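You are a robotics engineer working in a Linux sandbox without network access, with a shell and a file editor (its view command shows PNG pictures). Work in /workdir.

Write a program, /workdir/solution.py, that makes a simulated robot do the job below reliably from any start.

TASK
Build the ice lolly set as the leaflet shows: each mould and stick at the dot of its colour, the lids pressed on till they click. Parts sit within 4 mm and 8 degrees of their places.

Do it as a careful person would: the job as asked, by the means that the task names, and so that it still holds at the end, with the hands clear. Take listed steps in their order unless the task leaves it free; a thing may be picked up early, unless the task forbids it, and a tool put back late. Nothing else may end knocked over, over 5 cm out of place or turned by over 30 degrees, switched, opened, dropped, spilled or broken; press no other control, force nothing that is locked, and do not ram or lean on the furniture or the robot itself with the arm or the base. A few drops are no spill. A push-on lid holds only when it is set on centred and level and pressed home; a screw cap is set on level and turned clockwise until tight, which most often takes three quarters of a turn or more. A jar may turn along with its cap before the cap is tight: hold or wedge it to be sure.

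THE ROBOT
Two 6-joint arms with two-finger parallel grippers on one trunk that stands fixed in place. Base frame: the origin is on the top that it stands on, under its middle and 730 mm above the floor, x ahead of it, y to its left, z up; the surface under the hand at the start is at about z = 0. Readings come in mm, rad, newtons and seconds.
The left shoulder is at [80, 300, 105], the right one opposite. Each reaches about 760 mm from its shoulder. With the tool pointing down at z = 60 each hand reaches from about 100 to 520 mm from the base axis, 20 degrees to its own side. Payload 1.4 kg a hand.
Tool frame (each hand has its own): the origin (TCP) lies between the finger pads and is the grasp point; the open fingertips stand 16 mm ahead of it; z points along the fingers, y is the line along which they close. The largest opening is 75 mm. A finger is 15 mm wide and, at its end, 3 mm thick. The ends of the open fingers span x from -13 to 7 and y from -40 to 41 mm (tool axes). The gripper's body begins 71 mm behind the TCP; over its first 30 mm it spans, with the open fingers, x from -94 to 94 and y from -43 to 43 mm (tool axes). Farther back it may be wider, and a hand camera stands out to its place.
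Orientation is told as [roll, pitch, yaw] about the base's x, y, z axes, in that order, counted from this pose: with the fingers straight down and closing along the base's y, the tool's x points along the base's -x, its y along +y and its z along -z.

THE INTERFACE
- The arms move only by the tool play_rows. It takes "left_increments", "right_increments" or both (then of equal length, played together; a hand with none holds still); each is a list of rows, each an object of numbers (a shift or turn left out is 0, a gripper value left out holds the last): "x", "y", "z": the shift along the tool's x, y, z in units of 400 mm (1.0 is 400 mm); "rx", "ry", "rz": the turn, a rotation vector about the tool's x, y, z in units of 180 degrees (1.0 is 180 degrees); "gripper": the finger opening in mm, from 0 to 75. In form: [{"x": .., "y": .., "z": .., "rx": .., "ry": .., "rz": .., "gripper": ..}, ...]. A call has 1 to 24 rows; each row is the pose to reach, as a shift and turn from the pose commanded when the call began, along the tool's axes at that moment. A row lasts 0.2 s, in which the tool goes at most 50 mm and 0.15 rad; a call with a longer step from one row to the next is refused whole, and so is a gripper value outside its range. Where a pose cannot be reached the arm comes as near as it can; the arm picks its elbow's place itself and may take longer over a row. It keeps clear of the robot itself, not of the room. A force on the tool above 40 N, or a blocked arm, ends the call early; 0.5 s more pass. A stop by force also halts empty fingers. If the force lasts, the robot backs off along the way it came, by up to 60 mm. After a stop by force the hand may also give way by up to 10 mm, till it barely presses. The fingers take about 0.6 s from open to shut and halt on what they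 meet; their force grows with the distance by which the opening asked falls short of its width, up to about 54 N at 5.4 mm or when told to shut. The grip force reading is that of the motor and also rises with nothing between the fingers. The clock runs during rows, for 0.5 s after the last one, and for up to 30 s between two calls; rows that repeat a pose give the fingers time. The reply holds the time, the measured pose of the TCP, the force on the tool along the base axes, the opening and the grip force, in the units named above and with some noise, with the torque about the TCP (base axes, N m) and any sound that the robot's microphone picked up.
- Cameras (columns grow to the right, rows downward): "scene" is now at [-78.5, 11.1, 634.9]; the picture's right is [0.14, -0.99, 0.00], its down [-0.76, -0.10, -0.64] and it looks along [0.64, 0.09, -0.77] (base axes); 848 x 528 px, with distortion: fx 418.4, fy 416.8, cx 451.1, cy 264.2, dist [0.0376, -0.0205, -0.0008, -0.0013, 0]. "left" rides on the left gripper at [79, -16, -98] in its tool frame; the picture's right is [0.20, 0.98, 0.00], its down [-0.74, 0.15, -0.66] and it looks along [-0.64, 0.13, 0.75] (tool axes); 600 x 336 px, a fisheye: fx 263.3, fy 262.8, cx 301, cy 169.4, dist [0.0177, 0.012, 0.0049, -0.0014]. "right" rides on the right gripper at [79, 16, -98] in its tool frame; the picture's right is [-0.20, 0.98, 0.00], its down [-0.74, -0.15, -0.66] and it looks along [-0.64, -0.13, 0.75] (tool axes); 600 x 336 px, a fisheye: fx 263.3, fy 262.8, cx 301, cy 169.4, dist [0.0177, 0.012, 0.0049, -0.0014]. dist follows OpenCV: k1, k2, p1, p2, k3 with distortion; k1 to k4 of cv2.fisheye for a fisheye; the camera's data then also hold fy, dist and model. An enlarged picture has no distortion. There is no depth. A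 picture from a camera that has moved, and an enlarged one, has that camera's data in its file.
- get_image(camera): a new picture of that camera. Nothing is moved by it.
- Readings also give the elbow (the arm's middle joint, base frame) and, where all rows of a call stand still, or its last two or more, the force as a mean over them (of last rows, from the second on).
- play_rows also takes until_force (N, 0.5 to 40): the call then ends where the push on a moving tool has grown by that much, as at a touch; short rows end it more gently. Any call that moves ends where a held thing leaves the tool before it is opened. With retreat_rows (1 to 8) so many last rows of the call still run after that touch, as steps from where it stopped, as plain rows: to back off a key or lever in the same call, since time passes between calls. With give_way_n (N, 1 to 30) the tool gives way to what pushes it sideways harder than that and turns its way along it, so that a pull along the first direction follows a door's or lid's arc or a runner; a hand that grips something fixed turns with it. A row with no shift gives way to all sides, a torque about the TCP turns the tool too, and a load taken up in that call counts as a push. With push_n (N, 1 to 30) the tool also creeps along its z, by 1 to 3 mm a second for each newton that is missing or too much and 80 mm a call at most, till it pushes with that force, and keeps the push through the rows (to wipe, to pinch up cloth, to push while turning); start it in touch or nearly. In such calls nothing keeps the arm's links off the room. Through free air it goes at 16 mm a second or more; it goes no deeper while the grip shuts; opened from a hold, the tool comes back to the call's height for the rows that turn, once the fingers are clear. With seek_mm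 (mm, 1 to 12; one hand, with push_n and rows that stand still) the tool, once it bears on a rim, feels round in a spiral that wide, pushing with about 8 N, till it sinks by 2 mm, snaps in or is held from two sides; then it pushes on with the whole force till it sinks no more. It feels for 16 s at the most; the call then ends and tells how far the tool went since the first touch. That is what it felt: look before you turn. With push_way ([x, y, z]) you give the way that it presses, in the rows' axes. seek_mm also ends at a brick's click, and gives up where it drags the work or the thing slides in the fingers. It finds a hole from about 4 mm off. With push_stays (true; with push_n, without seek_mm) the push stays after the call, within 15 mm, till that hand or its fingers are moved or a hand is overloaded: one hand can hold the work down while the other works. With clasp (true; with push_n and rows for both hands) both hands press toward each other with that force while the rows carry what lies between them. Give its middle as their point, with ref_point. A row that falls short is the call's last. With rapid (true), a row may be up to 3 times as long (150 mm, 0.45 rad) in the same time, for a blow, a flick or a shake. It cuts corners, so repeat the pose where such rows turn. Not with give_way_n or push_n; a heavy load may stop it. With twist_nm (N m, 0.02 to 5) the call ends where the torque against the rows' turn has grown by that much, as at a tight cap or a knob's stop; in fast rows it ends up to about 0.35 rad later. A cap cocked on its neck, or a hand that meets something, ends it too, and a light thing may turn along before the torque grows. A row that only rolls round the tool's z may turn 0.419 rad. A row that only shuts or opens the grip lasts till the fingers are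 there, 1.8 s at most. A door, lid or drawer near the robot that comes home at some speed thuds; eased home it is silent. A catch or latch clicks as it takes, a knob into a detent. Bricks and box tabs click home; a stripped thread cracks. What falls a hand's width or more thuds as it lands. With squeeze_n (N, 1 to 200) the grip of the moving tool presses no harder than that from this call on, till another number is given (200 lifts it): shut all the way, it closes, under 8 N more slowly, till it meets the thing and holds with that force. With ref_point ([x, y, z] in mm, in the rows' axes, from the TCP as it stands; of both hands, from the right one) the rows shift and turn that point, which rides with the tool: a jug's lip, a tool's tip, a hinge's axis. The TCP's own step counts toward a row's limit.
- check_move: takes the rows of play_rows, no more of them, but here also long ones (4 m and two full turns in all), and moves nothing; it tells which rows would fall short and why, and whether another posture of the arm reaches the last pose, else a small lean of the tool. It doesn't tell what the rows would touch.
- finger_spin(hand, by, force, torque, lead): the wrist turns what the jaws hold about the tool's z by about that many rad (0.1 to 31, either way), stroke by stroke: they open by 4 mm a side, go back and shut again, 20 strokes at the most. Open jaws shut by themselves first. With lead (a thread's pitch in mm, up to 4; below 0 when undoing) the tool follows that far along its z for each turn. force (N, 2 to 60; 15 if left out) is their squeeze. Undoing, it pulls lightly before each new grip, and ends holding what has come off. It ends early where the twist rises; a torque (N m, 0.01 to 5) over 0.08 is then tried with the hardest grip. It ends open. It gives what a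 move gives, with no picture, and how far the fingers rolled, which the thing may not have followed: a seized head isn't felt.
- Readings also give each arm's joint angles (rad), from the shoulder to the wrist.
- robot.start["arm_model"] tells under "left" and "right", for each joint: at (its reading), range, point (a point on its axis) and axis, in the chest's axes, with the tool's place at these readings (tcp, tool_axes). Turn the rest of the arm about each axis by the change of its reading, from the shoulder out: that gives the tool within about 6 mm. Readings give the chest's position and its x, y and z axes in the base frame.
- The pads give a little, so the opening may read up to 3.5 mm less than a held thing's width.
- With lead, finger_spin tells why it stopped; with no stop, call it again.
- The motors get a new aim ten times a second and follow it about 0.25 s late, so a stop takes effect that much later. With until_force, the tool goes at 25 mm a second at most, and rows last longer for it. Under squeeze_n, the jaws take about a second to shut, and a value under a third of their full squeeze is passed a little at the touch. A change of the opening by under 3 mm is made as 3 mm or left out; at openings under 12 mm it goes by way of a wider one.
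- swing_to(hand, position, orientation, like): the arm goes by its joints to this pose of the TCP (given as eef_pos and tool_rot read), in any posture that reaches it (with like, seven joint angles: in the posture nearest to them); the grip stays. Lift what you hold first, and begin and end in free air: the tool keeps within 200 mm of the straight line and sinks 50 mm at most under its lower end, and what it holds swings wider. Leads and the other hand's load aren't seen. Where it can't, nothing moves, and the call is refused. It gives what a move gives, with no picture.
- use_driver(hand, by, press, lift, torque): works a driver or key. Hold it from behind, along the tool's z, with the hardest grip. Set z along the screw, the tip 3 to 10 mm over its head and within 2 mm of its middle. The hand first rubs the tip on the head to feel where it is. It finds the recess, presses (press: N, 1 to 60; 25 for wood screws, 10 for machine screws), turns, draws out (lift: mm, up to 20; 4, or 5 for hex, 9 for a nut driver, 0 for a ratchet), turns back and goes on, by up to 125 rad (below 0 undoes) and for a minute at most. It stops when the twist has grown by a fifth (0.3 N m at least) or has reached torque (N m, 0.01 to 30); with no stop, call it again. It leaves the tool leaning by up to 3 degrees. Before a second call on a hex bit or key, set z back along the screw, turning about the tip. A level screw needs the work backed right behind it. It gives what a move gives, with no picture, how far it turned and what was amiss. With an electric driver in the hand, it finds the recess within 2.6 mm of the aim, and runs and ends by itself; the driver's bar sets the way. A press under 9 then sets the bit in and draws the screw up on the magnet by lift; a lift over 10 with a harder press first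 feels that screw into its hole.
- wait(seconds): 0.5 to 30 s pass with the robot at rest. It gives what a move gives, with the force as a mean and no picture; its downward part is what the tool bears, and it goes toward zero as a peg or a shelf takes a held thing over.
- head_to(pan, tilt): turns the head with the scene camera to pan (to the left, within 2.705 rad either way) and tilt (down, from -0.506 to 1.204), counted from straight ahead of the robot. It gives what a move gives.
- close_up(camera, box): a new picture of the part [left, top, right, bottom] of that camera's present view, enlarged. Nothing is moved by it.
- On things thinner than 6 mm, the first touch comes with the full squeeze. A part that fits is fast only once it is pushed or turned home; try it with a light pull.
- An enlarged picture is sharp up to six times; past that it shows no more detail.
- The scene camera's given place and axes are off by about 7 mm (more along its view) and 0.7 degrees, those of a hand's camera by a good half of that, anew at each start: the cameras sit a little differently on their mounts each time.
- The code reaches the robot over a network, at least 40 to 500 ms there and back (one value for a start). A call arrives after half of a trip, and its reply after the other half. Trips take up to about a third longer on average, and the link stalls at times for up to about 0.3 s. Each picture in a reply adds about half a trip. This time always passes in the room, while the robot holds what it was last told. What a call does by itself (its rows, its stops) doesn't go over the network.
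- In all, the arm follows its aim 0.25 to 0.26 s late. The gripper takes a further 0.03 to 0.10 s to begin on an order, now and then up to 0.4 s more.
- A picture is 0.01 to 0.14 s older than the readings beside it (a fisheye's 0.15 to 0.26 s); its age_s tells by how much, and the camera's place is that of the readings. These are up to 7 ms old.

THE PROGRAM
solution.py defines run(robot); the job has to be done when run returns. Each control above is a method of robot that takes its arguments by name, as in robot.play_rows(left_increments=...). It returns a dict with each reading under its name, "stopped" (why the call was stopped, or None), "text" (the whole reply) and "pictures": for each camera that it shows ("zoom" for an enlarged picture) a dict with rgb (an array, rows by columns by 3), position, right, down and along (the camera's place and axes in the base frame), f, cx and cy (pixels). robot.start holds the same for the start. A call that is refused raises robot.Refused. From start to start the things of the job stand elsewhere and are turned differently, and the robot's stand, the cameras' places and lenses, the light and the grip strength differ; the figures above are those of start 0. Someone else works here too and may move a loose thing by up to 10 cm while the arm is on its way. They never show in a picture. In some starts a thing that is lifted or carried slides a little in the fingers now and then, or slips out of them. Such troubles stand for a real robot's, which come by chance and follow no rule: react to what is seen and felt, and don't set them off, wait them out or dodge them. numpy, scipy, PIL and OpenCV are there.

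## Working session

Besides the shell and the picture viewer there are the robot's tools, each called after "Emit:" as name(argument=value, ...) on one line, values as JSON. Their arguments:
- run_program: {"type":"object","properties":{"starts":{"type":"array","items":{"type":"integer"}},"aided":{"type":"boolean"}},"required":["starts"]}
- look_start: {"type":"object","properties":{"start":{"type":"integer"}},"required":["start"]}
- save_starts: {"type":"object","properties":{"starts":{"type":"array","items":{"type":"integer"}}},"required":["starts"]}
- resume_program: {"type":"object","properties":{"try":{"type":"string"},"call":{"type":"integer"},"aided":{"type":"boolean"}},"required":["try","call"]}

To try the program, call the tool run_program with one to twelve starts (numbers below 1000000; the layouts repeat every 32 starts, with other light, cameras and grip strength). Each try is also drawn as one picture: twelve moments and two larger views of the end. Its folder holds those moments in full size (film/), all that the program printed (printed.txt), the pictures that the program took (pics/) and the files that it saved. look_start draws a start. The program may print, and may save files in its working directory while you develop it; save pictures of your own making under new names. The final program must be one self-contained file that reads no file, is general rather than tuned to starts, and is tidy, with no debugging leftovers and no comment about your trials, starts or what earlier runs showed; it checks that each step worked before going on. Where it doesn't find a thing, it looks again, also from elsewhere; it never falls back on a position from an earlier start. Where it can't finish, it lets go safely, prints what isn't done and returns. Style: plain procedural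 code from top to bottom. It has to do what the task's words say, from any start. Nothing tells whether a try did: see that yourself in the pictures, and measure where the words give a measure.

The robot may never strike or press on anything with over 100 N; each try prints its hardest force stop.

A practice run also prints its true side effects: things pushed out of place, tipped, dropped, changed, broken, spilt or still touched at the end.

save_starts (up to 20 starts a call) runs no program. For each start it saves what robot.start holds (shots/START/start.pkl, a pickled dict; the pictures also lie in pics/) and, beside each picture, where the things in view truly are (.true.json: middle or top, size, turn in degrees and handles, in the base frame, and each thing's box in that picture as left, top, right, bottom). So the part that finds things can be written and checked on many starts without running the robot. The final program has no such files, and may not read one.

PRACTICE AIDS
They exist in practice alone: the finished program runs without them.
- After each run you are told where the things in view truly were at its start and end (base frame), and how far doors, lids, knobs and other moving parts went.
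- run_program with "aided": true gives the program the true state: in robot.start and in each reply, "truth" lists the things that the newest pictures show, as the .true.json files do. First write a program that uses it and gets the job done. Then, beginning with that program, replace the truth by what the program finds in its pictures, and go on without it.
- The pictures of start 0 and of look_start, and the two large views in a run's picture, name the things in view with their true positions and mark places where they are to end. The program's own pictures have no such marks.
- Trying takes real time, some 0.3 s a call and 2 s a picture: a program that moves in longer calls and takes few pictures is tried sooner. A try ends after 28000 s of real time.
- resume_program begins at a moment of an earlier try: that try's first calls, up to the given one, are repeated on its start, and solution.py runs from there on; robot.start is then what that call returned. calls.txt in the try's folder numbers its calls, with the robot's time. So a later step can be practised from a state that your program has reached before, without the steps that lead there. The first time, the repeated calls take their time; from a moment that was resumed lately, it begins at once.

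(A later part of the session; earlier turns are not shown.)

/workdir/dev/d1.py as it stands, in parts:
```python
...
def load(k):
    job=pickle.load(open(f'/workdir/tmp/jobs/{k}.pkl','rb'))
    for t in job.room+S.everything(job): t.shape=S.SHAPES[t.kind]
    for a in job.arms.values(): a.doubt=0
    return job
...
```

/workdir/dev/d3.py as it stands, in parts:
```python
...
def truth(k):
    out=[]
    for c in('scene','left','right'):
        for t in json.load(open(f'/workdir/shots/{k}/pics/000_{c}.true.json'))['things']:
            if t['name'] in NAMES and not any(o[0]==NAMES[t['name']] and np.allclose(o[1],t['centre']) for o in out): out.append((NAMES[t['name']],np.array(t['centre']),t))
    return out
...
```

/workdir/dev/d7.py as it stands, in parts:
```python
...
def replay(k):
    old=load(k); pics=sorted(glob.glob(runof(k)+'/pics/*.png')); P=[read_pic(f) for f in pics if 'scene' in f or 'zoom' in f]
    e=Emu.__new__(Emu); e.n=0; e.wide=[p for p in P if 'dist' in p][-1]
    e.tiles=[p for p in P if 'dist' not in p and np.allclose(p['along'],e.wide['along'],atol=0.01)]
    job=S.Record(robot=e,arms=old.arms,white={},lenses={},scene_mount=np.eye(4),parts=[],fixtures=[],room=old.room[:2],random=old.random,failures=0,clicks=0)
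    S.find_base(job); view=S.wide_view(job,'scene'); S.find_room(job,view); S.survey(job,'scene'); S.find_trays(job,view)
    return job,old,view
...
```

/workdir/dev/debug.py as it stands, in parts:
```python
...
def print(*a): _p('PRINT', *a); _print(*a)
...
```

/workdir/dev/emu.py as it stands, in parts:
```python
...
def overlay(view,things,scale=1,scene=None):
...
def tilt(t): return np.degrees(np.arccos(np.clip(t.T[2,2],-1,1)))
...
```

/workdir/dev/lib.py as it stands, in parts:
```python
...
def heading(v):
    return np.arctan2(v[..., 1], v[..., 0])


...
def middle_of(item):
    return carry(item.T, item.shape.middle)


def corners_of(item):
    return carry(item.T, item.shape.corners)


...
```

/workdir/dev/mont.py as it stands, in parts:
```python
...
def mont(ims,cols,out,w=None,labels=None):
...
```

```bash
cd /workdir/dev; cat b.sh debug.py ed.py emu.py d7.py d1.py d3.py v.py
```

```text
#!/bin/bash
cd /workdir; echo "${1:-{\}}" > dev/cfg.json; cat src/p*.py dev/debug.py > solution.py; python3 -m pyflakes solution.py 2>/dev/null | grep -v "redefinition" | head; python3 -c "import ast;ast.parse(open('solution.py').read())"; cat dev/cfg.json


# ======== development hooks
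import pickle as _pk, os as _os, time as _tm, copy as _cp, traceback as _tb, json as _js
np.set_printoptions(precision=1, suppress=True, linewidth=200)
_CFG = _js.load(open('/workdir/dev/cfg.json'))
_LOG = open('log.txt', 'w', buffering=1)
_G = Record(n=0, t=0, job=None, t0=_tm.time(), k=0, pics=[])
_print = print
def _p(*a): _print(f'[{_G.n} {_G.t:.0f}s {_tm.time()-_G.t0:.0f}r]', *a, file=_LOG)
class _Robot:
    def __init__(s, r): s.r = r; s.start = r.start; s.Refused = r.Refused
    def __getattr__(s, name):
        f = getattr(s.r, name)
        def call(**k):
            out = f(**k); _G.n += 1; _G.t = out.get('t', _G.t); _G.last = out
            if name in ('close_up', 'get_image'): _G.pics = _G.pics[-1:] + [out['pictures']]
            if name == 'play_rows':
                extra = [l for l in out['text'].split('\n') if not l.startswith(('left_', 'right_', 't:', 'chest', 'head'))]
                extra = [l for l in extra if l.strip() and not l.startswith(('stops so far', 'hardest'))]
                if 'heard' in out['text'] and _CFG.get('keys'): _p(list(out))
                extra = [l for l in extra if 'joints allow' not in l]
                if (extra and _CFG.get('text')) or out['stopped'] or any(w in out['text'] for w in ('sound', 'short', 'click', 'thud', 'leant', 'heard')): _p('   TEXT', extra)
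            return out
        return call
def _say(t): return f"{t.colour} {t.kind} {middle_of(t)} yaw {np.degrees(heading(t.T[:3,1]))-90:.1f} tilt {np.degrees(np.arccos(np.clip(t.T[2,2],-1,1))):.1f} m {getattr(t,'match',0):.2f}/{getattr(t,'seen',0):.0f}"
def _six(v): return np.r_[v[:3], np.degrees(v[3:])]
def _overlay(view, things, scene):
    im = (255 * np.clip(view.image / np.percentile(view.image, 99.5), 0, 1) ** .75).astype(np.uint8)[..., ::-1].copy()
    for t in things:
        for u, v in edge_points(view, t, scene, 6).uv: cv2.circle(im, (int(u * 16), int(v * 16)), 13, (255, 0, 255) if t.colour != 'purple' else (0, 255, 0), -1, cv2.LINE_AA, 4)
    return cv2.resize(im, (im.shape[1] * 500 // im.shape[0], 500), interpolation=cv2.INTER_AREA)
def _shot(views, things, scene, tag):
    _os.makedirs('dbg', exist_ok=True)
    cv2.imwrite(f'dbg/{_G.n:04d}_{tag}.jpg', np.hstack([_overlay(v, things, scene) for v in views]), [1, 88])
def _wrap(name):
    def deco(new):
        old = globals()[name]; globals()[name] = lambda *a, **k: new(old, *a, **k)
    return deco
def _slim(v):
    v = _cp.copy(v); v.image = np.float16(v.image); return v
@_wrap('look')
def _(old, job, arm, points, targets, freedoms, *a):
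    T0, g0 = arm.T, arm.grasp
    pre = _pk.dumps((_bare(job), arm.hand, points, targets, freedoms, a)) if _CFG.get('keep') else 0
    views = old(job, arm, points, targets, freedoms, *a)
    who = _tb.extract_stack()[-3].name
    _p('  look', who, 'hand', _six(offset(pose(T0[:3, 3]), arm.T @ inv(T0))), '|', *[_six(f.moved) for f in freedoms], '|', *[f'{t.kind} {t.match:.2f}/{t.seen:.0f}' for t in targets])
    _shot(views, targets, everything(job), who)
    if _CFG.get('keep'): _pk.dump((pre, _G.pics[-2:], who), open(f'dbg/{_G.n:04d}.pkl', 'wb'))
    return views
@_wrap('find_stand')
def _(old, job):
    T = job.base.T; r = old(job); _p('  stand', _six(offset(T, job.base.T @ inv(T))), f'{job.base.match:.2f}'); return r
@_wrap('fit_arm')
def _(old, job, arm, s):
    before = _six(offset(job.base.T, s[-1][1] @ inv(arm.T @ arm.mount))); old(job, arm, s)
    _p('  cal', arm.hand, len(s), f'm {job.base.match:.2f} pred', before, 'after', _six(offset(job.base.T, s[-1][1] @ inv(arm.T @ arm.mount))))
@_wrap('calibrate')
def _(old, job, arm):
    if _CFG.get('survey'):
        _save(job, 'job_0.pkl'); v = wide_view(job, 'scene'); _shot([v], job.parts + [job.base], everything(job), 'survey'); raise SystemError('done')
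    r = old(job, arm); _p('calibrated', arm.hand, 'zero', np.degrees(arm.zero), 'mount', _six(offset(np.eye(4), inv(arm.told_mount) @ arm.mount)), 'stand', _six(offset(job.base.T, arm.stand))); return r
@_wrap('settle')
def _(old, job, arm, T, *a):
    n = _G.n; left = old(job, arm, T, *a)
    _p('    settle', a, 'x', _G.n - n, f'z {T[2,3]:.1f} left', left, f'{np.degrees(gap_between(arm.T,T)[1]):.1f}deg F', np.array(_G.last[arm.hand + '_force'])); return left
@_wrap('reach')
def _(old, job, arm, T, *a):
    P = arm.T[:3, 3]; old(job, arm, T, *a)
    if _CFG.get('reach'): _p('      reach', T[:3, 3] - P, 'err', T[:3, 3] - arm.T[:3, 3], f'{np.degrees(gap_between(arm.T,T)[1]):.1f}deg bias', np.round(np.degrees(arm.bias) * 100))
@_wrap('route')
def _(old, job, arm, *a):
    way, gaps = old(job, arm, *a); _p('    route', arm.hand, len(way), f'gaps {gaps[0]:.0f} {gaps.min():.0f} {gaps[-1]:.0f}', way[-1]); return way, gaps
@_wrap('set_fingers')
def _(old, job, arm, *a):
    old(job, arm, *a); _p('    fingers', *a, '->', arm.opening, _G.last[arm.hand + '_grip_force'])
@_wrap('press')
def _(old, job, arm, f):
    z = arm.T[:3, 3].copy(); old(job, arm, f); _p('    press', f, 'moved', arm.T[:3, 3] - z, 'high', arm.held and round(arm.held.T[2, 3] - 81, 1), 'clicks', job.clicks)
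@_wrap('survey')
def _(old, job, *a):
    n = len(job.parts); old(job, *a)
    _p('survey', a, 'missing', [(c, missing(job, c)) for c in WANTED if missing(job, c)])
    for t in job.parts[n:]: _p('   ', _say(t))
@_wrap('choose')
def _(old, job, seats):
    plan = old(job, seats)
    if hasattr(plan, 'shift'): _p('PLAN DRAG', _say(plan.item), plan.arm.hand, plan.cost, plan.shift[:2, 3], (plan.item.T @ plan.touch)[:3, 2] * 100); return plan
    T = plan.item.T @ plan.grip.coming
    _p('PLAN', _say(plan.item), 'x', plan.x, plan.arm.hand, f'cost {plan.cost:.1f} skew {np.degrees(gap_between(plan.grip.tool, plan.grip.coming)[1]):.0f} tilt {np.degrees(np.arccos(-T[2,2])):.0f}', [f'{g.width:.0f} {g.tool[:3, 3]} {g.tool[:3, 2]}' for g in [plan.grip] + ([plan.second] if plan.meeting is not None else [])], 'meet' if plan.meeting is not None else '')
    return plan
@_wrap('place')
def _(old, job, arm, x):
    item = arm.held
    try: old(job, arm, x)
    finally: _p('PLACED' if item.seat is not None else 'FAILED', _say(item), 'off', carry(inv(drawn_pose(job, item.kind, x)), middle_of(item)) - item.shape.middle)
def print(*a): _p('PRINT', *a); _print(*a)
@_wrap('forget')
def _(old, job, item):
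    _p('FORGET', _tb.extract_stack()[-3].name, _say(item)); old(job, item)
def _bare(job):
    j = _cp.copy(job); j.robot = None; j.lenses = {c: Record(lens=v.lens, image=np.zeros(v.image.shape[:2] + (0,))) for c, v in job.lenses.items()}
    return j
def _save(job, name): _pk.dump(_bare(job), open(name, 'wb'))
@_wrap('take_stock')
def _(old, job):
    _G.job = job; _save(job, f'job_{_G.n}.pkl')
    if (empty_seats(job) or [[0]])[0][0] == _CFG.get('until') or _G.k >= _CFG.get('seats', 99): raise SystemError('done')
    _G.k += 1; old(job)
def _load(name):
    job = _pk.load(open(name, 'rb'))
    for t in job.room + everything(job): t.shape = SHAPES[t.kind]; t.__dict__.setdefault('shifts', 0)
    for a in job.arms.values(): a.__dict__.setdefault('bias', np.zeros(6))
    if hasattr(job, 'scene_fix'): job.scene_mount = inv(inv(job.scene_fix) @ job.scene_T) @ job.scene_T
    return job
_run = run
def run(robot):
    robot = _Robot(robot)
    try:
        if _CFG.get('resume'):
            job = _load(_CFG['resume']); job.robot = robot; _G.n = int(_CFG['resume'].split('_')[-1][:-4])
            if _CFG.get('exp'): exec(open(_CFG['exp']).read(), globals()); experiment(job)
            else: build(job); finish(job)
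        else: _run(robot)
    except SystemError: pass
    except Exception: print(_tb.format_exc()[-700:])
    finally:
        _p('END', _tb.format_exc()[-1500:])
        if _G.job: print('seated', sum(t.seat is not None for t in _G.job.parts), 'calls', _G.n, f'real {_tm.time()-_G.t0:.0f}')
import glob,re
def rep(old,new,count=1):
    hits=[f for f in sorted(glob.glob('/workdir/src/p*.py'))+['/workdir/dev/debug.py'] if old in open(f).read()]
    assert len(hits)==1,(old[:60],hits)
    s=open(hits[0]).read(); assert count!=1 or s.count(old)==1,(old[:60],s.count(old))
    open(hits[0],'w').write(s.replace(old,new))
def fn(text):
    """replace the top-level function named in the LAST def of text by text"""
    name=re.findall(r'^def (\w+)\(',text,re.M)[-1]
    for f in sorted(glob.glob('/workdir/src/p*.py')):
        s=open(f).read(); m=re.search(r'^def '+name+r'\(.*?(?=^\S|\Z)',s,re.M|re.S)
        if m:
            open(f,'w').write(s[:m.start()]+text.strip('\n')+'\n\n\n'+s[m.end():]); return
    raise KeyError(name)
def drop(name):
    for f in sorted(glob.glob('/workdir/src/p*.py')):
        s=open(f).read(); m=re.search(r'^def '+name+r'\(.*?(?=^\S|\Z)',s,re.M|re.S)
        if m: open(f,'w').write(s[:m.start()]+s[m.end():]); return
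    raise KeyError(name)
import pickle,numpy as np,cv2,sys,time,os,json
os.system('cat /workdir/src/p*.py > /workdir/dev/lib.py') if not os.environ.get('NOBUILD') else 0
import lib as S, mont
np.set_printoptions(precision=1,suppress=True,linewidth=170)
class Emu:
    def __init__(s,run):
        s.L=pickle.load(open(run+'/log.pkl','rb')); s.start=s.L[0]['start']; s.wide=s.L[1]['pic']; s.tiles=[l['pic'] for l in s.L[4:]]; s.n=0
    def get_image(s,camera): return dict(pictures={camera:s.wide})
    def close_up(s,camera,box):
        s.n+=1; v=S.Record(lens=s.wide,T=np.eye(4)); r=S.sight_line(v,np.array([box[:2],box[2:]],float)); r=r[:,:2]/r[:,2:]
        f=min(848/(r[1,0]-r[0,0]),527/(r[1,1]-r[0,1])); c=np.array([424,263.5])-f*r.mean(0)
        u,w=np.meshgrid(np.arange(848.),np.arange(527.)); P=np.stack([(u-c[0])/f,(w-c[1])/f,u*0+1],-1)
        uv=S.project(v,P).astype(np.float32); out=ref=cv2.remap(s.wide['rgb'],uv[...,0],uv[...,1],cv2.INTER_CUBIC); best=np.zeros(u.shape)
        for t in s.tiles:
            uv=S.project(S.Record(lens=t),P).astype(np.float32); m=np.minimum(np.minimum(uv[...,0],846-uv[...,0]),np.minimum(uv[...,1],525-uv[...,1]))
            if (m>best).any():
                im=cv2.remap(t['rgb'],uv[...,0],uv[...,1],cv2.INTER_CUBIC); g=ref[m>0].mean()/im[m>0].mean()
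                out=np.where((m>best)[...,None],np.clip(im*g,0,255),out); best=np.maximum(m,best)
        return dict(pictures=dict(zoom=dict({k:s.wide[k] for k in('position','right','down','along')},rgb=out.astype(np.uint8),f=f,cx=c[0],cy=c[1])))
def newjob(e):
    job=S.Record(robot=e,arms={h:S.new_arm(e.start,h) for h in S.SIDE},white={},lenses={},scene_mount=np.eye(4),parts=[],fixtures=[],room=[S.thing('table',T=np.eye(4)),S.thing('trunk',T=np.eye(4))])
    for h,a in job.arms.items(): S.note_tool(a,S.read_tool(e.L[1]['r'],h))
    return job
def overlay(view,things,scale=1,scene=None):
    im=cv2.resize((255*np.clip(view.image/np.percentile(view.image,99.5),0,1)**.75).astype(np.uint8)[...,::-1],None,fx=scale,fy=scale,interpolation=cv2.INTER_CUBIC)
    for t in things:
        if len(t.shape.edges): P=S.edge_points(view,t,[x for x in scene or things if x.kind not in('wall','table','trunk')],3).uv
        else:
            for o in S.outlines(view,t) if t.kind not in('wall','table','trunk') else []: cv2.polylines(im,[np.int32(o*scale)],True,(255,255,0),1)
            P=S.pixels(view,S.carry(t.T,np.outer(np.arange(-600,600,10),S.Y))) if t.kind=='wall' else []
        for u,v in P: cv2.circle(im,(int(((u+.5)*scale-.5)*16),int(((v+.5)*scale-.5)*16)),10,(0,0,255),-1,cv2.LINE_AA,4)
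    return im
def tilt(t): return np.degrees(np.arccos(np.clip(t.T[2,2],-1,1)))
def say(t): return f"{t.colour} {t.kind} {S.middle_of(t)} yaw {np.degrees(S.heading(t.T[:3,1]))-90:.0f} tilt {tilt(t):.0f} m {getattr(t,'match',0):.2f} seen {getattr(t,'seen',0):.0f}"
import glob
def load_look(run,n):
    pre,pics,who=pickle.load(open(glob.glob(f'/workdir/runs/{run}*/dbg/{n:04d}.pkl')[0],'rb'))
    job,hand,points,targets,freedoms,a=pickle.loads(pre)
    for t in job.room+S.everything(job): t.shape=S.SHAPES[t.kind]
    it=iter(pics); job.robot=S.Record(close_up=lambda **k:dict(pictures=next(it)),get_image=lambda **k:dict(pictures=next(it)))
    return job,job.arms[hand],points,targets,freedoms,a
def read_pic(f):
    p=json.load(open(f[:-3]+'json')); p={k:(np.array(v) if isinstance(v,list) else v) for k,v in p.items()}; p['rgb']=cv2.imread(f)[...,::-1].copy(); return p
def load_job(run,n):
    job=pickle.load(open(glob.glob(f'/workdir/runs/{run}*/job_{n}.pkl')[0],'rb'))
    for t in job.room+S.everything(job): t.shape=S.SHAPES[t.kind]
    return job
def why_not(job,item,hand,skew=S.UPRIGHT,top=12):
    arm=job.arms[hand]; g=S.grips_of(item.kind); tools=item.T@g.tools@skew
    ang=S.link_angles(arm,tools); room=S.joint_room(ang-arm.zero); rows=[]
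    ok=np.flatnonzero((room>0.04)&(tools[:,2,2]<=0))
    obs=S.obstacles(job,item)
    for k in ok:
        parts=S.arm_parts(arm,arm.fix@S.link_poses(ang[k],hand),g.widths[k]+S.SPARE)[:5]
        G=np.array([[S.clearance(S.balls_of(p),[o]) for o in obs]+[4*S.clearance(S.balls_of(p),[item])-2] for p in parts])
        i,j=np.unravel_index(G.argmin(),G.shape)
        rows.append((G.min(),f"{parts[i].kind} vs {(obs+[item])[j].colour} {(obs+[item])[j].kind}",g.widths[k],g.tools[k][:3,3],np.round(tools[k][:3,2],2),np.round(ang[k],2),G.min(1)))
    rows.sort(key=lambda r:-r[0])
    print(len(ok),'reachable')
    for r in rows[:top]: print(f'{r[0]:.1f}',*r[1:])
from d3 import *
def runof(k): return sorted(glob.glob(f'/workdir/runs/03[1-4]_start{k+32}'))[-1]
def replay(k):
    old=load(k); pics=sorted(glob.glob(runof(k)+'/pics/*.png')); P=[read_pic(f) for f in pics if 'scene' in f or 'zoom' in f]
    e=Emu.__new__(Emu); e.n=0; e.wide=[p for p in P if 'dist' in p][-1]
    e.tiles=[p for p in P if 'dist' not in p and np.allclose(p['along'],e.wide['along'],atol=0.01)]
    job=S.Record(robot=e,arms=old.arms,white={},lenses={},scene_mount=np.eye(4),parts=[],fixtures=[],room=old.room[:2],random=old.random,failures=0,clicks=0)
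    S.find_base(job); view=S.wide_view(job,'scene'); S.find_room(job,view); S.survey(job,'scene'); S.find_trays(job,view)
    return job,old,view
if __name__=='__main__':
  for k in eval(sys.argv[1]):
    t0=time.time(); job,old,view=replay(k); tr=truth(k); b=[t for t in tr if t[0]=='base'][0]; eb=S.middle_of(job.base)-b[1]; s=''
    for t in job.parts:
        o=min((p for p in old.parts if (p.kind,p.colour)==(t.kind,t.colour)),key=lambda p:np.linalg.norm(S.middle_of(p)-S.middle_of(t)))
        c=[c for kind,c,_ in tr if kind==t.kind]; err=min((S.middle_of(t)-x-eb for x in c),key=np.linalg.norm) if c and t.kind!='lid' else np.zeros(3)
        if not S.alike_poses(t.kind,t.T,o.T,3,4*S.DEG) or np.linalg.norm(S.lean_of(t))>0.02 or 11<np.linalg.norm(err)<35: s+=f'\n     {say(t)} err {err} WAS {say(o)[len(o.colour+o.kind)+2:]}'
    print(k,len(job.parts),f'{time.time()-t0:.0f}s',s,flush=True)
from emu import *
def load(k):
    job=pickle.load(open(f'/workdir/tmp/jobs/{k}.pkl','rb'))
    for t in job.room+S.everything(job): t.shape=S.SHAPES[t.kind]
    for a in job.arms.values(): a.doubt=0
    return job
if __name__=='__main__':
  for k in eval(sys.argv[1]):
    job=load(k); t0=time.time(); out=[]; notes=[]
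    while S.empty_seats(job):
        seats=S.empty_seats(job)
        try: p=S.choose(job,seats)
        except S.Stuck as e:
            kind,c,x=seats[0]; L=[t for t in S.loose_parts(job) if (t.kind,t.colour)==(kind,c)]
            if not L: notes.append(f'MISSING {c} {kind}'); job.parts.append(S.thing(kind,c,np.eye(4))); L=job.parts[-1:]
            else: notes.append('NONE '+say(L[0]))
            L[0].seat=x; L[0].T=S.drawn_pose(job,kind,x); out.append(kind[0]+'X'); continue
        tag=('h' if p.meeting is not None else 't' if p.x is None else '')+(f's{np.degrees(S.gap_between(p.grip.tool,p.grip.coming)[1]):.0f}' if S.gap_between(p.grip.tool,p.grip.coming)[1]>0.01 else '')
        out.append(f'{p.item.kind[0]}{p.arm.hand[0].upper()}{p.cost:.1f}{tag}')
        if p.cost>7 or p.x is None: notes.append(f'{p.cost:.1f}{tag} '+say(p.item))
        x=p.x if p.x is not None else S.seat_for(job,p.item)
        p.item.seat=x; p.item.T=S.drawn_pose(job,p.item.kind,x)
    print(k,' '.join(out),f'{time.time()-t0:.0f}s',flush=True)
    for n in notes: print('      ',n,flush=True)
from d1 import *
NAMES={'lolly stand base':'base','end frame':'frame','mould deck':'deck','lolly mould':'mould','lolly stick':'stick','lolly filler':'filler','drip lid':'lid'}
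def truth(k):
    out=[]
    for c in('scene','left','right'):
        for t in json.load(open(f'/workdir/shots/{k}/pics/000_{c}.true.json'))['things']:
            if t['name'] in NAMES and not any(o[0]==NAMES[t['name']] and np.allclose(o[1],t['centre']) for o in out): out.append((NAMES[t['name']],np.array(t['centre']),t))
    return out
if __name__=='__main__':
  for k in range(32):
    job=load(k); tr=truth(k); b=[t for t in tr if t[0]=='base'][0]
    eb=S.middle_of(job.base)-b[1]; yaw=(np.degrees(S.heading(job.base.T[:3,0]))-b[2]['yaw']+90)%180-90
    E={}
    for kind,c,t in tr:
        if kind=='base': continue
        m=min((S.middle_of(p)-c for p in job.parts if p.kind==kind),key=np.linalg.norm); E.setdefault(kind,[]).append(m-eb)
    walls=[(round(np.degrees(S.heading(w.T[:3,0])),1),round((w.T[:3,3]-(350,0,0))@w.T[:3,0])) for w in job.room if w.kind=='wall']
    print(k,'base',eb[:2],f'{yaw:.1f}','rel: stick',np.mean(E['stick'],0)[:2],'mould',np.mean(E['mould'],0)[:2],f"max {np.linalg.norm(E['mould'],axis=1).max():.0f}",'frame',np.mean(E['frame'],0)[:2],walls)
import sys,glob,cv2,mont
d=glob.glob(f'/workdir/runs/{sys.argv[1]}*')[0]
f=[glob.glob(f'{d}/dbg/{int(n):04d}_*.jpg')[0] for n in sys.argv[2].split(',')]
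mont.mont([cv2.imread(x) for x in f],int(sys.argv[3]) if len(sys.argv)>3 else 2,'/workdir/tmp/a.png',int(sys.argv[4]) if len(sys.argv)>4 else 950,[x.split('/')[-1] for x in f])
```

```bash
cd /workdir/dev; cat > x4.py <<'E'
from d3 import *
for k in range(32):
    T={}
    for c in('scene','left','right'):
        for t in json.load(open(f'/workdir/shots/{k}/pics/000_{c}.true.json'))['things']:
            T.setdefault(t['name'],{})[tuple(t['centre'])]=t
    if k==0: print(list(T)); print(T['mould deck'])
    s=''
    for n in T:
        if 'tray' in n:
            for t in T[n].values(): s+=f" {n} {np.array(t['centre'])} {t['size']} {t.get('yaw')}"
    d=list(T['mould deck'].values())[0]
    print(k,s,'deck',np.array(d['centre']),d.get('yaw'))
E
python3 x4.py
```

```text
['lolly stand base', 'end frame', 'mould deck', 'lolly mould', 'lolly stick', 'lolly filler', 'drip lid']
{(340.0, -170.0, 24.0): {'name': 'mould deck', 'centre': [340.0, -170.0, 24.0], 'size': [286.0, 56.0, 6.0], 'yaw': 0.0, 'tilt': 0, 'foot_top_z': [21.0, 27.0], 'box': [365, -139, 538, 155]}}
0  deck [ 340. -170.   24.] 0.0
1  deck [ 340. -170.   24.] 0.0
2  deck [ 380. -214.   24.] 0.0
3  deck [ 372. -256.   24.] -18.0
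4  deck [ 379. -252.   24.] -17.0
5  deck [ 363. -235.   24.] -3.0
6  deck [ 340. -170.   24.] 0.0
7  deck [ 361. -221.   24.] 6.0
8  deck [ 337. -192.   24.] -5.0
9  deck [ 351. -184.   24.] 7.0
10  deck [ 380. -215.   24.] 1.0
11  deck [ 382. -251.   24.] 1.0
12  deck [ 387. -236.   24.] -4.0
13  deck [ 382. -244.   24.] 2.0
14  deck [ 362. -241.   24.] -8.0
15  deck [ 362. -238.   24.] 13.0
16  deck [ 340. -170.   24.] 0.0
17  deck [ 371. -224.   24.] 5.0
18  deck [ 372. -258.   24.] -9.0
19  deck [ 390. -220.   24.] 0.0
20  deck [ 381. -239.   24.] -7.0
21  deck [ 365. -199.   24.] 6.0
22  deck [ 340. -170.   24.] 0.0
23  deck [ 390. -220.   24.] 0.0
24  deck [ 361. -242.   24.] -3.0
25  deck [ 371. -217.   24.] 2.0
26  deck [ 372. -256.   24.] 8.0
27  deck [ 390. -220.   24.] 0.0
28  deck [ 364. -216.   24.] -2.0
29  deck [ 363. -249.   24.] -9.0
30  deck [ 363. -223.   24.] 5.0
31  deck [ 340. -170.   24.] 0.0
```

```bash
cd /workdir/dev; cat > x4.py <<'E'
from d7 import *
ims=[]
for k in eval(sys.argv[1]):
    job,old,view=replay(k); print('layout',k)
    for t in job.fixtures: print('  ',t.kind,t.T[:3,3],np.degrees(S.heading(t.T[:3,0])))
    for t in job.parts:
        if t.kind in sys.argv[2]: print('  ',say(t))
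    ims.append(overlay(view,job.parts+job.fixtures,1.2))
mont.mont(ims,2,'/workdir/tmp/a.png',1000,[str(k) for k in eval(sys.argv[1])])
E
python3 x4.py "[19,28,23,27]" "stick mould"
```

```text
layout 19
   leaflet [554.6  11.9   2. ] 0.8672363940523715
   deck tray [ 392.7 -211.2   21. ] 1.0090683958631335
   stick tray [386.1 302.5   9. ] 0.9562665046043043
   purple mould [210.9 441.8  37.5] yaw -188 tilt 0 m 0.95 seen 181
   purple stick [277.3 300.6  58. ] yaw 1 tilt 0 m 0.93 seen 146
   yellow mould [438.8 377.6  46.5] yaw 1 tilt 0 m 1.00 seen 170
   yellow stick [386.2 302.5  58. ] yaw 1 tilt 0 m 0.98 seen 139
   red mould [359.2 392.7  46.5] yaw -197 tilt 0 m 1.00 seen 170
   red stick [492.4 304.2  58. ] yaw 1 tilt 0 m 0.98 seen 146
   orange mould [527.7 413.5  37.5] yaw 59 tilt 0 m 0.98 seen 178
   orange stick [332.1 301.6  58. ] yaw 1 tilt 0 m 0.94 seen 149
   green mould [375.7 442.6  37.5] yaw 80 tilt 0 m 0.98 seen 140
   green stick [440.2 303.4  58. ] yaw 1 tilt 0 m 0.93 seen 143
layout 28
   leaflet [558.9  -3.6   1.9] -0.21312858736427281
   deck tray [ 366.1 -209.7   21. ] -1.5670960088029808
   stick tray [392.9 300.5   9. ] 0.19689081041175208
   purple mould [291.4 436.   37.5] yaw -265 tilt 0 m 0.97 seen 178
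   purple stick [284.7 300.1  58. ] yaw 0 tilt 0 m 0.93 seen 146
   yellow mould [477.4 405.9  37.5] yaw 38 tilt 0 m 1.00 seen 187
   yellow stick [392.9 300.5  58. ] yaw 0 tilt 0 m 0.98 seen 139
   red mould [343.3 467.2  37.5] yaw 18 tilt 0 m 1.00 seen 170
   red stick [501.2 300.9  58. ] yaw 0 tilt 0 m 0.98 seen 155
   orange stick [338.9 300.4  58. ] yaw 0 tilt 0 m 0.98 seen 149
   orange mould [546.2 333.6  37.5] yaw -223 tilt 0 m 0.95 seen 115
   green mould [427.9 467.3  37.5] yaw 43 tilt 0 m 1.00 seen 195
   green stick [447.  300.7  58. ] yaw 0 tilt 0 m 0.98 seen 143
layout 23
   leaflet [550.3  -5.1   1.9] -0.23881826573639517
   deck tray [ 384.1 -225.2   21. ] -0.11084535454093179
   stick tray [386.7 288.8   9. ] -0.2548792163279061
   purple mould [187.2 377.   37.5] yaw 78 tilt 0 m 0.91 seen 170
   purple stick [279.  289.1  58. ] yaw -0 tilt 0 m 0.98 seen 146
   yellow mould [459.7 434.7  37.5] yaw 20 tilt 0 m 0.99 seen 184
   yellow stick [386.4 288.7  58. ] yaw -0 tilt 0 m 0.96 seen 146
   red mould [329.6 433.5  37.5] yaw 72 tilt 0 m 1.00 seen 178
   red stick [494.6 288.3  58. ] yaw -0 tilt 0 m 1.00 seen 143
   orange mould [523.4 332.   40. ] yaw 77 tilt 38 m 0.89 seen 181
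   orange stick [331.9 289.   58. ] yaw -0 tilt 0 m 0.96 seen 149
   green mould [392.2 422.   37.5] yaw -213 tilt 0 m 0.96 seen 176
   green stick [440.7 288.5  58. ] yaw -0 tilt 0 m 0.95 seen 139
layout 27
   leaflet [549.4  11.6   1.9] 0.21065160478143816
   deck tray [ 385.3 -210.1   21. ] 0.47546454003765715
   stick tray [383.7 303.9   9. ] 0.3928521294268944
   purple mould [273.6 499.4  19.5] yaw -200 tilt 86 m 0.73 seen 277
   purple stick [275.6 303.1  58. ] yaw 0 tilt 0 m 0.89 seen 146
   yellow mould [437.1 378.6  46.5] yaw 0 tilt 0 m 0.89 seen 170
   yellow stick [383.8 303.9  58. ] yaw 0 tilt 0 m 0.94 seen 156
   red mould [324.2 454.7  10.6] yaw -215 tilt 87 m 0.96 seen 305
   red stick [492.  304.6  58. ] yaw 0 tilt 0 m 0.96 seen 155
   orange mould [568.8 383.4  37.5] yaw -236 tilt 0 m 0.89 seen 192
   orange stick [329.7 303.5  58. ] yaw 0 tilt 0 m 0.94 seen 148
   green mould [383.  378.4  46.5] yaw 1 tilt 0 m 1.00 seen 173
   green stick [436.1 304.2  58. ] yaw 0 tilt 0 m 0.94 seen 148
```

View /workdir/tmp/a.png

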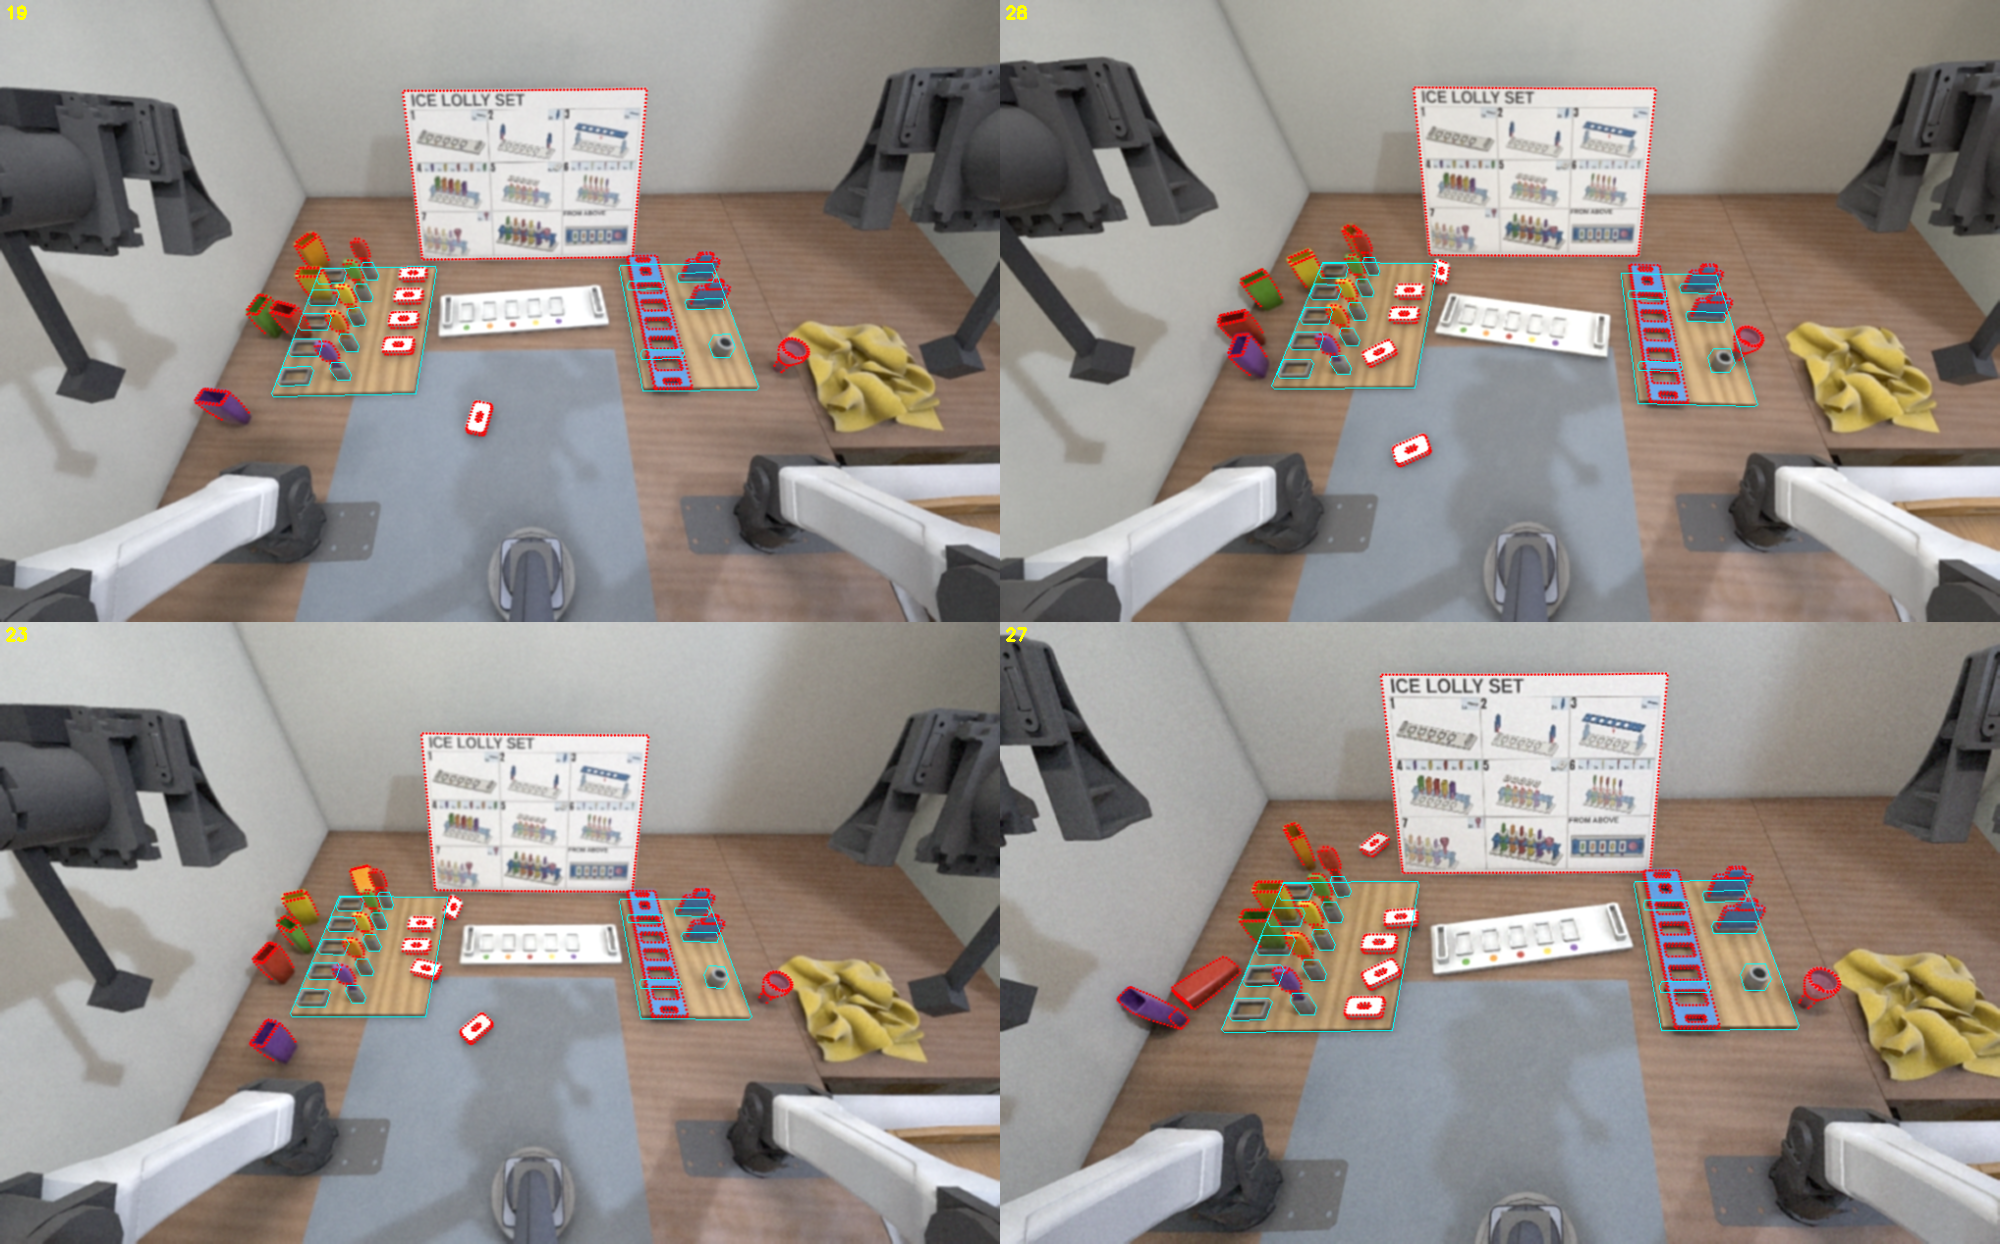

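```bash
cd /workdir/dev; cat > x5.py <<'E'
from d7 import *
import copy
ims=[]
oldfit=S.fit; oldid=S.identify; log=[]
def fit(views,targets,*a,**k):
    oldfit(views,targets,*a,**k); log.append((views[0],copy.copy(targets[0])))
S.fit=fit
def ident(job,view,colour,kinds,place):
    log.clear(); r=oldid(job,view,colour,kinds,place)
    if colour==want and r is not None and r.kind=='mould':
        for v,t in log: print('   ',say(t),f'sup {t.support:.0f} low {S.corners_of(t)[:,2].min():.0f}','<<<' if np.allclose(t.T,r.T) else '')
        L=sorted(log,key=lambda p:-p[1].support)
        ims.append(overlay(view,[],1)); ims.append(overlay(view,[r],1))
        up=[t for v,t in L if tilt(t)<8] 
        ims.append(overlay(view,up[:1],1))
    return r
S.identify=ident
for k,want in eval(sys.argv[1]):
    print(k); job,old,view=replay(k); print([t[1:] for t in truth(k) if t[0]=='mould' and min(np.linalg.norm(t[1]-S.middle_of(p)) for p in job.parts if p.kind=='mould' and p.colour==want)<60])
mont.mont(ims,3,'/workdir/tmp/a.png',660,['']*len(ims))
E
python3 x5.py "[(23,'orange'),(27,'purple')]"
```

```text
23
    orange mould [567.6 355.5  14.7] yaw -150 tilt 84 m 0.63 seen 159 sup 57 low 2 
    orange mould [564.4 354.    8.6] yaw 25 tilt 85 m 0.74 seen 192 sup 99 low -2 
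    orange mould [520.1 329.6  39.8] yaw 83 tilt 3 m 0.59 seen 123 sup 29 low 2 
    orange mould [527.  332.1  41.8] yaw 26 tilt 179 m 0.53 seen 170 sup 17 low 4 
    orange mould [532.7 335.4  37.3] yaw 29 tilt 178 m 0.56 seen 173 sup 26 low -1 
    orange mould [520.3 328.2  45. ] yaw 30 tilt 4 m 0.75 seen 129 sup 71 low 6 
    orange mould [525.1 330.5  43. ] yaw 22 tilt 178 m 0.60 seen 173 sup 36 low 5 
    orange mould [523.9 331.8  40.7] yaw -202 tilt 178 m 0.45 seen 173 sup -13 low 3 
    orange mould [565.3 354.4   8.6] yaw 25 tilt 87 m 0.73 seen 187 sup 89 low -2 
    orange mould [520.9 327.6  44.8] yaw 26 tilt 1 m 0.54 seen 121 sup 14 low 7 
    orange mould [564.6 353.4  23.6] yaw -150 tilt 75 m 0.64 seen 145 sup 49 low 5 
    orange mould [567.3 355.6   5.4] yaw 25 tilt 84 m 0.71 seen 195 sup 89 low -7 
    orange mould [522.1 331.2  41.3] yaw 77 tilt 38 m 0.89 seen 181 sup 174 low 1 <<<
    orange mould [528.4 332.9  46.7] yaw 26 tilt 166 m 0.66 seen 156 sup 60 low 8 
    orange mould [529.5 333.4  43.5] yaw 27 tilt 170 m 0.64 seen 162 sup 53 low 5 
    orange mould [519.8 328.   45.4] yaw 32 tilt 5 m 0.80 seen 123 sup 85 low 7 
    orange mould [526.5 331.2  41.6] yaw 22 tilt 178 m 0.60 seen 173 sup 36 low 3 
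    orange mould [526.8 333.5  37.8] yaw -202 tilt 178 m 0.45 seen 181 sup -14 low -1 
    orange mould [520.9 330.1  38.5] yaw 84 tilt 3 m 0.54 seen 126 sup 12 low 0 
    orange mould [567.7 355.7   6.4] yaw 25 tilt 87 m 0.74 seen 187 sup 93 low -4 
[(array([565., 359.,  11.]), {'name': 'lolly mould', 'centre': [565.0, 359.0, 11.0], 'size': [22.0, 40.0, 75.0], 'yaw': -155.0, 'tilt': 87, 'foot_top_z': [-3.0, 24.0], 'box': [257, 198, 276, 227]})]
27
    purple mould [269.9 494.   26.5] yaw -258 tilt 89 m 0.73 seen 277 sup 129 low 6 <<<
    purple mould [279.7 513.7  13.8] yaw -21 tilt 82 m 0.40 seen 261 sup -32 low -8 
    purple stick [278.4 503.3  16.3] yaw 69 tilt 83 m 0.33 seen 288 sup -84 low 9 
    purple stick [289.3 523.7   9.1] yaw -121 tilt 86 m 0.33 seen 250 sup -72 low 4 
    purple mould [259.9 482.8  38.1] yaw -202 tilt 6 m 0.66 seen 195 sup 147 low -0 
    purple mould [262.2 483.5  40.8] yaw -200 tilt 175 m 0.48 seen 263 sup -7 low 2 
    purple stick [277.4 505.4  12.9] yaw -170 tilt 88 m 0.21 seen 276 sup -144 low 2 
    purple mould [259.8 486.5  35. ] yaw -201 tilt 2 m 0.46 seen 195 sup 83 low -3 
    purple mould [272.2 497.3  22.5] yaw -220 tilt 87 m 0.72 seen 277 sup 127 low 3 
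    purple mould [269.1 493.1  28.6] yaw 21 tilt 92 m 0.68 seen 272 sup 111 low 7 
    purple mould [274.4 507.7  22. ] yaw -22 tilt 79 m 0.38 seen 258 sup -43 low -1 
    purple stick [266.6 487.1  35.8] yaw 68 tilt 85 m 0.34 seen 287 sup -81 low 30 
    purple stick [289.1 521.6   8.6] yaw -122 tilt 89 m 0.30 seen 247 sup -90 low -1 
    purple mould [248.2 464.8  56.9] yaw -203 tilt 8 m 0.63 seen 195 sup 127 low 18 
    purple mould [268.4 496.5  35.2] yaw -188 tilt 162 m 0.41 seen 241 sup -32 low -7 
    purple stick [266.5 487.   35.9] yaw -112 tilt 85 m 0.38 seen 287 sup -59 low 30 
    purple mould [246.9 465.2  57.7] yaw -196 tilt 2 m 0.38 seen 195 sup 11 low 20 
    purple mould [271.8 496.7  23.3] yaw -221 tilt 87 m 0.72 seen 277 sup 127 low 4 
[(array([271., 473.,  38.]), {'name': 'lolly mould', 'centre': [271.0, 473.0, 38.0], 'size': [22.0, 40.0, 75.0], 'yaw': -32.0, 'tilt': 14, 'foot_top_z': [-1.0, 77.0]})]
```

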